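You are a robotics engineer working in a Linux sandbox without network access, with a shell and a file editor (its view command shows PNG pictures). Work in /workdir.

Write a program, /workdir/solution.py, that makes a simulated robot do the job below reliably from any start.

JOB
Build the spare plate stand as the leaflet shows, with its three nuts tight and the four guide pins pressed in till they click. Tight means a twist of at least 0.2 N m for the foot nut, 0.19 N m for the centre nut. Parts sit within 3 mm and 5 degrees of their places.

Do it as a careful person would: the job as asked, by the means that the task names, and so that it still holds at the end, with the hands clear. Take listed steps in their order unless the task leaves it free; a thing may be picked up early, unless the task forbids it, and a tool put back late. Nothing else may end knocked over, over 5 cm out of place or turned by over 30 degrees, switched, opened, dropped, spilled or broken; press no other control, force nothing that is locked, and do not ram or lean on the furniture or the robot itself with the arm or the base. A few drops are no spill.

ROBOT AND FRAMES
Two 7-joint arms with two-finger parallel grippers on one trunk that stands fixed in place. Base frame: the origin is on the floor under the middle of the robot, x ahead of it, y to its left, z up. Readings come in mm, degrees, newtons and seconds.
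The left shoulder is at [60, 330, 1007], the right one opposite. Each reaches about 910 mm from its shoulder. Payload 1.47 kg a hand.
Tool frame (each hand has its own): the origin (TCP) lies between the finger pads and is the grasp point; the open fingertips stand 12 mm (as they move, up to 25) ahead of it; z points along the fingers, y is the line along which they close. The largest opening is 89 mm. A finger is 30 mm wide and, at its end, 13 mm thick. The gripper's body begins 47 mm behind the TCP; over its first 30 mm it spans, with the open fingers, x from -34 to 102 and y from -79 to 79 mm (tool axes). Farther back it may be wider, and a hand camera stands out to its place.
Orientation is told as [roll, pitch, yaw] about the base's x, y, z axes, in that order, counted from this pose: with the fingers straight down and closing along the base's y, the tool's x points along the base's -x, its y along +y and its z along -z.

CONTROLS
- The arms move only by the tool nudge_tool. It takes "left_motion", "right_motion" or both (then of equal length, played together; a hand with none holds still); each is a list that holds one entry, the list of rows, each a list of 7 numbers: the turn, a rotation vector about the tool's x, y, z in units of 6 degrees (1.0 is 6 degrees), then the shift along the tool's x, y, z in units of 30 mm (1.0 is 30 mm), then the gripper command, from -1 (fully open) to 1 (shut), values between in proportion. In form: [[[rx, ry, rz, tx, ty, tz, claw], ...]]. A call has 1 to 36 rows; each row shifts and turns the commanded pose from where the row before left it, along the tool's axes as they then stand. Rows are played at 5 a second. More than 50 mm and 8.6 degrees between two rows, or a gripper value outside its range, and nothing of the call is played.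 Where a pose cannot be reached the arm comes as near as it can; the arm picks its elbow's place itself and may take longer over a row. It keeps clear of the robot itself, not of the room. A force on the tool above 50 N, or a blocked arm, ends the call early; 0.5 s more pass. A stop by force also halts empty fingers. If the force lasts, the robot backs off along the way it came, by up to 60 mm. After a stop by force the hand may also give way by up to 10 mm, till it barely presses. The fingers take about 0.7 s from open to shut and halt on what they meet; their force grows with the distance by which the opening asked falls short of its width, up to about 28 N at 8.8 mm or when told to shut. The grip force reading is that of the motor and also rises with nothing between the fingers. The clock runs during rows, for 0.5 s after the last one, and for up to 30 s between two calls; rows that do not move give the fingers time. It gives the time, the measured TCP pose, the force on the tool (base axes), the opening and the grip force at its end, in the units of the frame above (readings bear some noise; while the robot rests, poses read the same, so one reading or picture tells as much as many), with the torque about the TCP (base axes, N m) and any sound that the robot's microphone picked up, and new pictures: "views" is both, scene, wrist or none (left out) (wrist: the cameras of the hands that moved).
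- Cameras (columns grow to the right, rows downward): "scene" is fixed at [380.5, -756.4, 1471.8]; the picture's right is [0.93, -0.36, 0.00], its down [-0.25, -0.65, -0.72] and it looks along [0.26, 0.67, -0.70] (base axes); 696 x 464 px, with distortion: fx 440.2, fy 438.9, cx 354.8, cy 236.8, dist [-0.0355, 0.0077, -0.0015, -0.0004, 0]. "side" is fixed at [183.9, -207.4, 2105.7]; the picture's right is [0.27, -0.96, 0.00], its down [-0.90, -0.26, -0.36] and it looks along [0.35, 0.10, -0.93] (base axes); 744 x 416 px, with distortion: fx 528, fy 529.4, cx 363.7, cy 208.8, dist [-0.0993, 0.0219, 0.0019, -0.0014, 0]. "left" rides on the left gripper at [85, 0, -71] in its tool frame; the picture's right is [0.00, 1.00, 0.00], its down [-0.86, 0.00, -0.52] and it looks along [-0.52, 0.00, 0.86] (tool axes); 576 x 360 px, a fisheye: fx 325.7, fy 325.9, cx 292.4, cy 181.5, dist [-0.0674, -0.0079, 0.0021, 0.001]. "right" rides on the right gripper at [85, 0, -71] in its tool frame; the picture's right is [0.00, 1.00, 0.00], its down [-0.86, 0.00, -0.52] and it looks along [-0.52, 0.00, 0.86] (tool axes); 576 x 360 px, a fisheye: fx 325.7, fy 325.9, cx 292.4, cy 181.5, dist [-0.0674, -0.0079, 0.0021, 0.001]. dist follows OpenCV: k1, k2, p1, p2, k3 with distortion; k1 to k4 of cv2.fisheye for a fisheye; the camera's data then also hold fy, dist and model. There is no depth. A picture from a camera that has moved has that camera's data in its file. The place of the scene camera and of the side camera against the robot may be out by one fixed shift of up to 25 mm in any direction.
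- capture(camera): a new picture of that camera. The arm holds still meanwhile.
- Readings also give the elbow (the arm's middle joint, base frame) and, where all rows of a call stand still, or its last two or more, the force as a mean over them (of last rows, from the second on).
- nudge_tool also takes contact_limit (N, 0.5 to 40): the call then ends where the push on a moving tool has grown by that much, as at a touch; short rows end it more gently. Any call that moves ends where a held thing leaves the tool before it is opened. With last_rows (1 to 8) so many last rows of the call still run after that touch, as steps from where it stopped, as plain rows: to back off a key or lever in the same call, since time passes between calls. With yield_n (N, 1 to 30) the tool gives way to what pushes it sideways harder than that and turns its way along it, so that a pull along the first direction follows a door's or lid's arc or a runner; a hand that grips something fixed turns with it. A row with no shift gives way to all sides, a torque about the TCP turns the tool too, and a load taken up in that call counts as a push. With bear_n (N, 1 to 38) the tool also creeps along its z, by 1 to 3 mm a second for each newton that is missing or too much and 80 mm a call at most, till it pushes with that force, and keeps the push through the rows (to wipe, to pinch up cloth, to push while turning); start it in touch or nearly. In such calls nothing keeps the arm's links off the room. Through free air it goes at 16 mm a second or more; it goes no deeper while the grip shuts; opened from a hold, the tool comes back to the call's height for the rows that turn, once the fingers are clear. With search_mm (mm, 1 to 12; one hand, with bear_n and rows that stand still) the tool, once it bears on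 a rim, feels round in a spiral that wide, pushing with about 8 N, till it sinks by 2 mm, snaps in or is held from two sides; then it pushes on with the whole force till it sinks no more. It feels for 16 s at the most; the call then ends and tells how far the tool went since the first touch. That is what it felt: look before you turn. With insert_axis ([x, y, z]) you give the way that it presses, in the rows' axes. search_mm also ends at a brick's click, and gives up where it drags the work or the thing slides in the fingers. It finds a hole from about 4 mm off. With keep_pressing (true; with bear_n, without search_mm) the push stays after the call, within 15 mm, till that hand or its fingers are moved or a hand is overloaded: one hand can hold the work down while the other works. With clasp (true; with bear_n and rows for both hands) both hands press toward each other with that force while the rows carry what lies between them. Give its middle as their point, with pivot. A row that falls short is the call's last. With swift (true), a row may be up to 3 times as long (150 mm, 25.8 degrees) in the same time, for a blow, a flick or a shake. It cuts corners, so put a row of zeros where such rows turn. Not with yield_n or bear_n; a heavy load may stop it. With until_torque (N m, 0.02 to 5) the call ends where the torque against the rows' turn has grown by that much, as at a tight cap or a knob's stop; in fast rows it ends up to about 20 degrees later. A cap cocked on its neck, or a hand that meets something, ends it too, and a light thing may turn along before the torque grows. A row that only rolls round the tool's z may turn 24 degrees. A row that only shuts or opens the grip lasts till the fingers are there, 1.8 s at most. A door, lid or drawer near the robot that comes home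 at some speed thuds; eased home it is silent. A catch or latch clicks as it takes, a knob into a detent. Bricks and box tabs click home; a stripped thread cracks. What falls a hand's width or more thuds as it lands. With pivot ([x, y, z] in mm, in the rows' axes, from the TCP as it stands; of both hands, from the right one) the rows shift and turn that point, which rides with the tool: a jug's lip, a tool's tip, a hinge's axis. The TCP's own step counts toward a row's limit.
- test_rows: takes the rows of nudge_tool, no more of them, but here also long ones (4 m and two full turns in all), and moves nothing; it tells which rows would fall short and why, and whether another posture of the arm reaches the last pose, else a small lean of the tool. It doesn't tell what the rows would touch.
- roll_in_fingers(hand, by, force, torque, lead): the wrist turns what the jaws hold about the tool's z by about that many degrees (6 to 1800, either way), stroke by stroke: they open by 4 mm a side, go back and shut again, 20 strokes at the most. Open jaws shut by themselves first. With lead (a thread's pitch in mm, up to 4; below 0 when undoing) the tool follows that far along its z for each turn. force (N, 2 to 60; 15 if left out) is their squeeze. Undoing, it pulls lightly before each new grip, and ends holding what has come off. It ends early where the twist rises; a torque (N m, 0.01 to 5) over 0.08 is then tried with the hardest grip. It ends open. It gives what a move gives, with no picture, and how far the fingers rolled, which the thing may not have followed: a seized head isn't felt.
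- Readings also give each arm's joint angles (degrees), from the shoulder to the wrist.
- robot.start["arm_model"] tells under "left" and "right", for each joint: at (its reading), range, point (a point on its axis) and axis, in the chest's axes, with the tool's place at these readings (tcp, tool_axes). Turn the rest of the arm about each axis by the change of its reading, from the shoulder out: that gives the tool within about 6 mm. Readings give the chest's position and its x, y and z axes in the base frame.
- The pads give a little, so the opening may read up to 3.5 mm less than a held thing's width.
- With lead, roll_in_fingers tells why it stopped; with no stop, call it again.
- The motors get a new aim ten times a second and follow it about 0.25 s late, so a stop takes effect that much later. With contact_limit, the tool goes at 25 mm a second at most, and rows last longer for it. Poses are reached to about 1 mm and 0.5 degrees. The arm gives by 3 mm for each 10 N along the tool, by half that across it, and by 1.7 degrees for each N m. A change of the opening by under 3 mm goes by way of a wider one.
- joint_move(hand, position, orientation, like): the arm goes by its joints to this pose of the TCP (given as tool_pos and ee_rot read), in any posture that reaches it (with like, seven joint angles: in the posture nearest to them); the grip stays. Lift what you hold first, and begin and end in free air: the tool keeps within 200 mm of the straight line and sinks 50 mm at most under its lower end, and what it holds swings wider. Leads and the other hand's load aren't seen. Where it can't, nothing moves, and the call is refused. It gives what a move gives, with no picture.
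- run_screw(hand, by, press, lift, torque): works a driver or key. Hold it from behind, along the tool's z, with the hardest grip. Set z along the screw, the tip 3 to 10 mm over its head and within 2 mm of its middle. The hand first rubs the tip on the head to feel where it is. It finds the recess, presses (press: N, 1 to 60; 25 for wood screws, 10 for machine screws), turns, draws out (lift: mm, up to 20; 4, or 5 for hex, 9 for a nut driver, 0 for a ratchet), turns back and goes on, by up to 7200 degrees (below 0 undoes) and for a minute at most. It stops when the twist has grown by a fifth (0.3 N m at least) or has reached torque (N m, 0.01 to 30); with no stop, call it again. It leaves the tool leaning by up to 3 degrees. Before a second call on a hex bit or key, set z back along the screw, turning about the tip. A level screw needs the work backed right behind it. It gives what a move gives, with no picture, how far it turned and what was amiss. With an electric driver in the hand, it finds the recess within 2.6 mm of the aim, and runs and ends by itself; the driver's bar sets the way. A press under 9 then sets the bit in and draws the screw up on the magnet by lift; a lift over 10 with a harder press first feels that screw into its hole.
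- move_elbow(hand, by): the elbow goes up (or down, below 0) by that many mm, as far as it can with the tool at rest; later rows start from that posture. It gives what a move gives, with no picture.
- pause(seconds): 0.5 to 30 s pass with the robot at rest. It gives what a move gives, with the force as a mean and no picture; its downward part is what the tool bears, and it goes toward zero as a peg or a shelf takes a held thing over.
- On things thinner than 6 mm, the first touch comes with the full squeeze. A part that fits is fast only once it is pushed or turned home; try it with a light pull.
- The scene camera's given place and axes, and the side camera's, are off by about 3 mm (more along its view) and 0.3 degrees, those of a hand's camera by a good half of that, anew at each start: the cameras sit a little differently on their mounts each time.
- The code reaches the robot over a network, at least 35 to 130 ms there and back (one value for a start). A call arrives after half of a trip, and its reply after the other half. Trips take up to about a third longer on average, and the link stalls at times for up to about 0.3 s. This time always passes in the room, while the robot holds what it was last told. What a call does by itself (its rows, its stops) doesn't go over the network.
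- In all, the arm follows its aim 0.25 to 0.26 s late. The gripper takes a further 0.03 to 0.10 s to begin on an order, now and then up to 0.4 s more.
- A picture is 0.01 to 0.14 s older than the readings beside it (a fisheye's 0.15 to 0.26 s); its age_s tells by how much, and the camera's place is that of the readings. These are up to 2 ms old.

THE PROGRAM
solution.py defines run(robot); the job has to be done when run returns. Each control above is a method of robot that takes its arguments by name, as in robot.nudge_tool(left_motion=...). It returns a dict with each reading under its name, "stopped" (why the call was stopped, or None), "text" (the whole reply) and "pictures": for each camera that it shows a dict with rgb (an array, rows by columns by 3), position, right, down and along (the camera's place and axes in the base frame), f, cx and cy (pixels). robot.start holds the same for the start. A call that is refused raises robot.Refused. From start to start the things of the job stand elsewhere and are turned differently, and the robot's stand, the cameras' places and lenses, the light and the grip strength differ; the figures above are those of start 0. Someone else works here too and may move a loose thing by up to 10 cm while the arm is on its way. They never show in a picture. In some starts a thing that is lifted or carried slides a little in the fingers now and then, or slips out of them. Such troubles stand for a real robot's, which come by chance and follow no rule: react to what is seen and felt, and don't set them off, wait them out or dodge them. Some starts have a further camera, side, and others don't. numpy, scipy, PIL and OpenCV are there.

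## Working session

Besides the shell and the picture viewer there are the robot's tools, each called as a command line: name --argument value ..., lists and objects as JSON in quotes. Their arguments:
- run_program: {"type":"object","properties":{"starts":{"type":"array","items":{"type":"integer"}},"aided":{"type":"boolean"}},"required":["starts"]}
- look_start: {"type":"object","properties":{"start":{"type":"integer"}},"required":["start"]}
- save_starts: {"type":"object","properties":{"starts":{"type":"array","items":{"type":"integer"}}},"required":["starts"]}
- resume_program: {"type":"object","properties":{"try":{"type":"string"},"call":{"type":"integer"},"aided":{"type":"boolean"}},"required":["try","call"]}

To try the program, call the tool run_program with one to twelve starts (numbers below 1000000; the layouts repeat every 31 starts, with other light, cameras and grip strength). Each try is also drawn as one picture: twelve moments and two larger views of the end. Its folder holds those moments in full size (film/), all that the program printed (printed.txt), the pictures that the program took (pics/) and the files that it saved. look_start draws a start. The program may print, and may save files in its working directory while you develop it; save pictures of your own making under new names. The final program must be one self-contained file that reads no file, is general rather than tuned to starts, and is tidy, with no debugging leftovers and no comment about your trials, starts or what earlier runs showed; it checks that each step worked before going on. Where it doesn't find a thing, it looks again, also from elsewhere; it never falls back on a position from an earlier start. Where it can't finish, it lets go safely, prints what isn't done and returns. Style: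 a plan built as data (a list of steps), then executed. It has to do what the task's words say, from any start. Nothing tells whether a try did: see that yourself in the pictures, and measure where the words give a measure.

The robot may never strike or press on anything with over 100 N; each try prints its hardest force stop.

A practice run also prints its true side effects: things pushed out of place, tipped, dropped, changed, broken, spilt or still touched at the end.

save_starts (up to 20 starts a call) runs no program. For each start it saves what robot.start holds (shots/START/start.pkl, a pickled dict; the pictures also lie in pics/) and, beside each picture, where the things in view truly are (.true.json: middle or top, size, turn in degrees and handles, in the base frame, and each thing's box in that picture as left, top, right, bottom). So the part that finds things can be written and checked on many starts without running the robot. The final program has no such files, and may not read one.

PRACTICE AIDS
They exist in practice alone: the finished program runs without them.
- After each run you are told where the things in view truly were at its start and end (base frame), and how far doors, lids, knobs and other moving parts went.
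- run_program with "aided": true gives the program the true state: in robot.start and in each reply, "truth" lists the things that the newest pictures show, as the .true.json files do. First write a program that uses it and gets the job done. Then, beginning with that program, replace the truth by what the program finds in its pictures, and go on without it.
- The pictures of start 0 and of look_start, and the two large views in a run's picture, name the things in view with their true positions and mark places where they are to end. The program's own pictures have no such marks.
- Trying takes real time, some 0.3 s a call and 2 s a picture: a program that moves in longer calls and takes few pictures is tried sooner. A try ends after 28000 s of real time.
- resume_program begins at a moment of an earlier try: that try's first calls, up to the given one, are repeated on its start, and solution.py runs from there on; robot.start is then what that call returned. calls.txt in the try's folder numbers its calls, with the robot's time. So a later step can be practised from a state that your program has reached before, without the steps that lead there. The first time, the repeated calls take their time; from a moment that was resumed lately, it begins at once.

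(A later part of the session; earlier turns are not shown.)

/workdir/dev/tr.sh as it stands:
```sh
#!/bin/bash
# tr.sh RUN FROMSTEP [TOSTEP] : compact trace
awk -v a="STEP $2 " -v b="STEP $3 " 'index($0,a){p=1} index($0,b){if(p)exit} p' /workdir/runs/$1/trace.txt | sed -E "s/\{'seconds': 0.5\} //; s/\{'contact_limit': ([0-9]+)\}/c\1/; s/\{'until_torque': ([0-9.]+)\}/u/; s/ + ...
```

run_program --starts '[4,12,13,29,7,19]' --aided true

```text
start 4: the program ran to its end; ended at 900 s after 456 calls; force stops 0; side effects: none; picture: runs/026_start4/film.png
truly, at the start (base frame, mm): stand column middle [746.0, 236.0, 808.0], turned -88.0 degrees; stand slide middle [917.0, 188.0, 785.0], turned 44.0 degrees; nest carrier middle [660.0, -248.0, 757.0], turned 146.0 degrees; nest rail middle [533.0, 251.0, 748.0], turned 103.0 degrees; nest rail middle [629.0, 227.0, 748.0], turned -145.0 degrees; foot nut middle [574.0, 148.0, 748.0], turned -177.0 degrees; foot nut middle [856.0, 20.0, 748.0], turned 143.0 degrees; centre nut middle [744.0, -440.0, 746.0], turned 120.0 degrees; guide pin middle [716.0, -515.0, 759.0], turned 43.0 degrees; guide pin middle [533.0, -136.0, 759.0], turned 54.0 degrees; guide pin middle [548.0, -413.0, 759.0], turned -16.0 degrees; guide pin middle [623.0, -527.0, 759.0], turned -151.0 degrees; stand base middle [630.0, -25.0, 757.0], turned -90.0 degrees; wooden rest middle [605.0, -251.0, 746.0], turned -105.0 degrees; tin lid middle [530.0, 588.0, 757.0], turned -90.0 degrees
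truly, at the end (base frame, mm): stand column middle [629.0, -24.0, 821.0], turned -90.0 degrees; stand slide middle [866.0, 178.0, 785.0], turned 13.0 degrees; nest carrier middle [660.0, -248.0, 757.0], turned 146.0 degrees; nest rail middle [533.0, 251.0, 748.0], turned 103.0 degrees; nest rail middle [629.0, 227.0, 748.0], turned -145.0 degrees; foot nut middle [628.0, 53.0, 767.0], turned -131.0 degrees; foot nut middle [629.0, -103.0, 767.0], turned 160.0 degrees; centre nut middle [744.0, -440.0, 746.0], turned 120.0 degrees; guide pin middle [716.0, -515.0, 759.0], turned 43.0 degrees; guide pin middle [533.0, -136.0, 759.0], turned 54.0 degrees; guide pin middle [548.0, -413.0, 759.0], turned -16.0 degrees; guide pin middle [623.0, -527.0, 759.0], turned -151.0 degrees; tin lid middle [530.0, 588.0, 757.0], turned -90.0 degrees
put the slide in the column: the stand is not where it was
put the slide in the column: a move of the left arm was refused: row 1 steps farther than a row can; nothing moved
put the slide in the column: a move of the left arm was refused: row 6 steps farther than a row can; nothing moved
put the slide in the column: a move of the left arm was refused: row 5 steps farther than a row can; nothing moved
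put the slide in the column: a move of the left arm was refused: row 5 steps farther than a row can; nothing moved
put the slide in the column: a move of the left arm was refused: row 4 steps farther than a row can; nothing moved
put the slide in the column: a move of the left arm was refused: row 4 steps farther than a row can; nothing moved
put the slide in the column: a move of the left arm was refused: row 3 steps farther than a row can; nothing moved
giving up: a move of the left arm was refused: row 3 steps farther than a row can; nothing moved
Not done: put the slide in the column, bring far parts nearer, lay the carrier on the slide, put on the centre nut, tighten the centre nut, lay rail 1, lay rail 2, press in guide pin 1, press in guide pin 2, press in guide pin 3, press in guide pin 4, check the rails and pins, take the hands away
END call 448 t 900 real 1345 cpu 76

start 12: the program ran to its end; ended at 1398 s after 705 calls; force stops 0; side effects: none; picture: runs/026_start12/film.png
truly, at the start (base frame, mm): stand column middle [800.0, 260.0, 808.0], turned -5.0 degrees; stand slide middle [576.0, 161.0, 785.0], turned 87.0 degrees; nest carrier middle [596.0, -240.0, 760.0], turned 84.0 degrees; nest rail middle [471.0, 281.0, 748.0], turned 85.0 degrees; nest rail middle [608.0, 283.0, 748.0], turned -76.0 degrees; foot nut middle [745.0, 132.0, 748.0], turned 73.0 degrees; foot nut middle [688.0, 29.0, 748.0], turned -108.0 degrees; centre nut middle [837.0, 1.0, 746.0], turned 28.0 degrees; guide pin middle [499.0, -227.0, 759.0], turned 5.0 degrees; guide pin middle [602.0, -349.0, 759.0], turned -136.0 degrees; guide pin middle [494.0, -475.0, 759.0], turned 38.0 degrees; guide pin middle [697.0, -215.0, 759.0], turned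 66.0 degrees; wooden rest middle [570.0, -258.0, 746.0], turned -98.0 degrees; stand base middle [580.0, -25.0, 757.0], turned -90.0 degrees; parts holder middle [580.0, -430.0, 748.0], turned -90.0 degrees; leaflet middle [821.0, -323.0, 873.0], turned -90.0 degrees
truly, at the end (base frame, mm): stand column middle [579.0, -25.0, 821.0], turned -90.0 degrees; stand slide middle [579.0, -25.0, 879.0], turned 90.0 degrees; nest carrier middle [578.0, -25.0, 911.0], turned 90.0 degrees; nest rail middle [610.0, -25.0, 921.0], turned 90.0 degrees; nest rail middle [547.0, -25.0, 921.0], turned -90.0 degrees; foot nut middle [579.0, -103.0, 767.0], turned 69.0 degrees; foot nut middle [578.0, 53.0, 767.0], turned -124.0 degrees; centre nut middle [579.0, -25.0, 919.0], turned -7.0 degrees; guide pin middle [528.0, 37.0, 925.0], turned 35.0 degrees; guide pin middle [528.0, -87.0, 925.0], turned -107.0 degrees; guide pin middle [629.0, -87.0, 924.0], turned 38.0 degrees; guide pin middle [629.0, 37.0, 925.0], turned 81.0 degrees; tin lid middle [480.0, 588.0, 757.0], turned -90.0 degrees
The stand is built.
END call 705 t 1398 real 2448 cpu 113

start 13: the program ran to its end; ended at 1533 s after 672 calls; force stops 0; side effects: none; picture: runs/026_start13/film.png
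truly, at the start (base frame, mm): stand column middle [748.0, 246.0, 808.0], turned 132.0 degrees; stand slide middle [466.0, 213.0, 785.0], turned -115.0 degrees; nest carrier middle [467.0, -184.0, 756.0], turned -170.0 degrees; nest rail middle [542.0, 374.0, 748.0], turned -86.0 degrees; nest rail middle [613.0, 234.0, 748.0], turned -108.0 degrees; foot nut middle [735.0, 102.0, 748.0], turned 165.0 degrees; foot nut middle [635.0, -20.0, 748.0], turned 168.0 degrees; centre nut middle [602.0, -168.0, 746.0], turned -15.0 degrees; guide pin middle [659.0, -315.0, 759.0], turned 137.0 degrees; guide pin middle [455.0, -303.0, 759.0], turned 125.0 degrees; guide pin middle [635.0, -357.0, 759.0], turned 75.0 degrees; guide pin middle [536.0, -492.0, 759.0], turned 175.0 degrees; wooden rest middle [486.0, -175.0, 746.0], turned -87.0 degrees; stand base middle [530.0, 25.0, 757.0], turned -90.0 degrees; parts holder middle [530.0, -380.0, 748.0], turned -90.0 degrees; leaflet middle [784.0, -265.0, 873.0], turned -90.0 degrees
truly, at the end (base frame, mm): stand column middle [527.0, 25.0, 821.0], turned 91.0 degrees; stand slide middle [697.0, 102.0, 761.0], turned 152.0 degrees; nest carrier middle [528.0, 24.0, 897.0], turned 91.0 degrees; nest rail middle [542.0, 374.0, 748.0], turned -86.0 degrees; nest rail middle [613.0, 234.0, 748.0], turned -108.0 degrees; foot nut middle [528.0, -53.0, 767.0], turned -31.0 degrees; foot nut middle [526.0, 103.0, 767.0], turned -28.0 degrees; centre nut middle [602.0, -168.0, 746.0], turned -15.0 degrees; guide pin middle [659.0, -315.0, 759.0], turned 137.0 degrees; guide pin middle [455.0, -303.0, 759.0], turned 125.0 degrees; guide pin middle [635.0, -357.0, 759.0], turned 75.0 degrees; guide pin middle [536.0, -492.0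, 759.0], turned 175.0 degrees; tin lid middle [430.0, 638.0, 757.0], turned -90.0 degrees
put the slide in the column: the part slipped out of the left hand
lay the carrier on the slide: the stand is not where it was
lay the carrier on the slide: the stand is not where it was
lay the carrier on the slide: the stand is not where it was
lay the carrier on the slide: the carrier is not seen in its place
lay the carrier on the slide: no carrier is within reach
lay the carrier on the slide: no carrier is within reach
lay the carrier on the slide: no carrier is within reach
lay the carrier on the slide: no carrier is within reach
Not done: lay the carrier on the slide, put on the centre nut, tighten the centre nut, lay rail 1, lay rail 2, press in guide pin 1, press in guide pin 2, press in guide pin 3, press in guide pin 4, check the rails and pins, take the hands away
END call 672 t 1533 real 2219 cpu 344

start 29: the program ran to its end; ended at 1583 s after 842 calls; force stops 0; side effects: none; picture: runs/026_start29/film.png
truly, at the start (base frame, mm): stand column middle [767.0, 215.0, 808.0], turned -90.0 degrees; stand slide middle [673.0, 156.0, 785.0], turned 80.0 degrees; nest carrier middle [570.0, -258.0, 760.0], turned 123.0 degrees; nest rail middle [579.0, 380.0, 748.0], turned -122.0 degrees; nest rail middle [861.0, 112.0, 748.0], turned -118.0 degrees; foot nut middle [772.0, 7.0, 748.0], turned 133.0 degrees; foot nut middle [654.0, 301.0, 748.0], turned 36.0 degrees; centre nut middle [613.0, 140.0, 746.0], turned 178.0 degrees; guide pin middle [538.0, -383.0, 759.0], turned -82.0 degrees; guide pin middle [730.0, -411.0, 759.0], turned -82.0 degrees; guide pin middle [694.0, -218.0, 759.0], turned -64.0 degrees; guide pin middle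 [663.0, -513.0, 759.0], turned 51.0 degrees; wooden rest middle [580.0, -244.0, 746.0], turned -85.0 degrees; stand base middle [630.0, -25.0, 757.0], turned -90.0 degrees; parts holder middle [630.0, -430.0, 748.0], turned -90.0 degrees
truly, at the end (base frame, mm): stand column middle [629.0, -24.0, 821.0], turned -90.0 degrees; stand slide middle [629.0, -24.0, 879.0], turned 90.0 degrees; nest carrier middle [629.0, -24.0, 911.0], turned 90.0 degrees; nest rail middle [660.0, -24.0, 921.0], turned 90.0 degrees; nest rail middle [598.0, -24.0, 921.0], turned 90.0 degrees; foot nut middle [630.0, -103.0, 767.0], turned 132.0 degrees; foot nut middle [628.0, 53.0, 767.0], turned 95.0 degrees; centre nut middle [629.0, -24.0, 919.0], turned 162.0 degrees; guide pin middle [679.0, 38.0, 925.0], turned -113.0 degrees; guide pin middle [579.0, -86.0, 924.0], turned -67.0 degrees; guide pin middle [579.0, 38.0, 925.0], turned -94.0 degrees; guide pin middle [680.0, -86.0, 924.0], turned 37.0 degrees
lay the carrier on the slide: the stand is not where it was
lay the carrier on the slide: the stand is not where it was
lay the carrier on the slide: the stand is not where it was
The stand is built.
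END call 842 t 1583 real 2765 cpu 126

start 7: the program ran to its end; ended at 1371 s after 720 calls; force stops 0; side effects: none; picture: runs/026_start7/film.png
truly, at the start (base frame, mm): stand column middle [735.0, 328.0, 808.0], turned -22.0 degrees; stand slide middle [681.0, 152.0, 785.0], turned 162.0 degrees; nest carrier middle [566.0, -251.0, 760.0], turned -100.0 degrees; nest rail middle [546.0, 296.0, 748.0], turned 105.0 degrees; nest rail middle [845.0, 67.0, 748.0], turned -83.0 degrees; foot nut middle [585.0, 136.0, 748.0], turned -124.0 degrees; foot nut middle [479.0, 39.0, 748.0], turned -113.0 degrees; centre nut middle [772.0, -6.0, 746.0], turned -19.0 degrees; guide pin middle [543.0, -505.0, 759.0], turned -38.0 degrees; guide pin middle [503.0, -424.0, 759.0], turned 132.0 degrees; guide pin middle [707.0, -186.0, 759.0], turned -91.0 degrees; guide pin middle [487.0, -479.0, 759.0], turned -85.0 degrees; wooden rest middle [566.0, -251.0, 746.0], turned -100.0 degrees; parts holder middle [580.0, -430.0, 748.0], turned -90.0 degrees; stand base middle [580.0, -25.0, 757.0], turned -90.0 degrees; leaflet middle [834.0, -315.0, 873.0], turned -90.0 degrees
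truly, at the end (base frame, mm): stand column middle [579.0, -25.0, 821.0], turned -89.0 degrees; stand slide middle [579.0, -25.0, 879.0], turned 90.0 degrees; nest carrier middle [580.0, -25.0, 911.0], turned -90.0 degrees; nest rail middle [548.0, -25.0, 921.0], turned 91.0 degrees; nest rail middle [610.0, -25.0, 921.0], turned -90.0 degrees; foot nut middle [578.0, 53.0, 767.0], turned 63.0 degrees; foot nut middle [579.0, -103.0, 767.0], turned -30.0 degrees; centre nut middle [579.0, -25.0, 919.0], turned -25.0 degrees; guide pin middle [630.0, -87.0, 924.0], turned -23.0 degrees; guide pin middle [629.0, 37.0, 925.0], turned 147.0 degrees; guide pin middle [529.0, 37.0, 925.0], turned 104.0 degrees; guide pin middle [530.0, -87.0, 924.0], turned -55.0 degrees; tin lid middle [480.0, 588.0, 757.0], turned -90.0 degrees
The stand is built.
END call 720 t 1371 real 2348 cpu 91

start 19: the program ran to its end; ended at 1771 s after 937 calls; force stops 0; side effects: none; picture: runs/026_start19/film.png
truly, at the start (base frame, mm): stand column middle [715.0, 173.0, 808.0], turned -81.0 degrees; stand slide middle [491.0, 119.0, 785.0], turned -143.0 degrees; nest carrier middle [456.0, -315.0, 760.0], turned -95.0 degrees; nest rail middle [539.0, 300.0, 748.0], turned 167.0 degrees; nest rail middle [445.0, 280.0, 748.0], turned 95.0 degrees; foot nut middle [416.0, -124.0, 748.0], turned -93.0 degrees; foot nut middle [743.0, -49.0, 748.0], turned -16.0 degrees; centre nut middle [554.0, -231.0, 746.0], turned 95.0 degrees; guide pin middle [626.0, -536.0, 759.0], turned 177.0 degrees; guide pin middle [623.0, -467.0, 759.0], turned 162.0 degrees; guide pin middle [615.0, -357.0, 759.0], turned 77.0 degrees; guide pin middle [632.0, -259.0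, 759.0], turned 26.0 degrees; wooden rest middle [485.0, -290.0, 746.0], turned -91.0 degrees; stand base middle [530.0, -75.0, 757.0], turned -90.0 degrees; parts holder middle [530.0, -480.0, 748.0], turned -90.0 degrees; leaflet middle [768.0, -326.0, 873.0], turned -90.0 degrees
truly, at the end (base frame, mm): stand column middle [529.0, -74.0, 821.0], turned -90.0 degrees; stand slide middle [529.0, -74.0, 879.0], turned 90.0 degrees; nest carrier middle [529.0, -74.0, 911.0], turned -91.0 degrees; nest rail middle [560.0, -74.0, 921.0], turned 90.0 degrees; nest rail middle [498.0, -74.0, 921.0], turned 90.0 degrees; foot nut middle [529.0, 3.0, 767.0], turned 64.0 degrees; foot nut middle [529.0, -153.0, 767.0], turned 92.0 degrees; centre nut middle [529.0, -74.0, 919.0], turned 62.0 degrees; guide pin middle [478.0, -136.0, 924.0], turned -139.0 degrees; guide pin middle [579.0, -137.0, 925.0], turned -159.0 degrees; guide pin middle [580.0, -13.0, 925.0], turned 92.0 degrees; guide pin middle [479.0, -12.0, 925.0], turned 131.0 degrees; tin lid middle [430.0, 538.0, 757.0], turned -90.0 degrees; steriliser tin middle [430.0, 752.0, 758.0], turned -90.0 degrees
press in guide pin 3: the guide pin does not go into its place
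The stand is built.
END call 937 t 1771 real 3379 cpu 230
```

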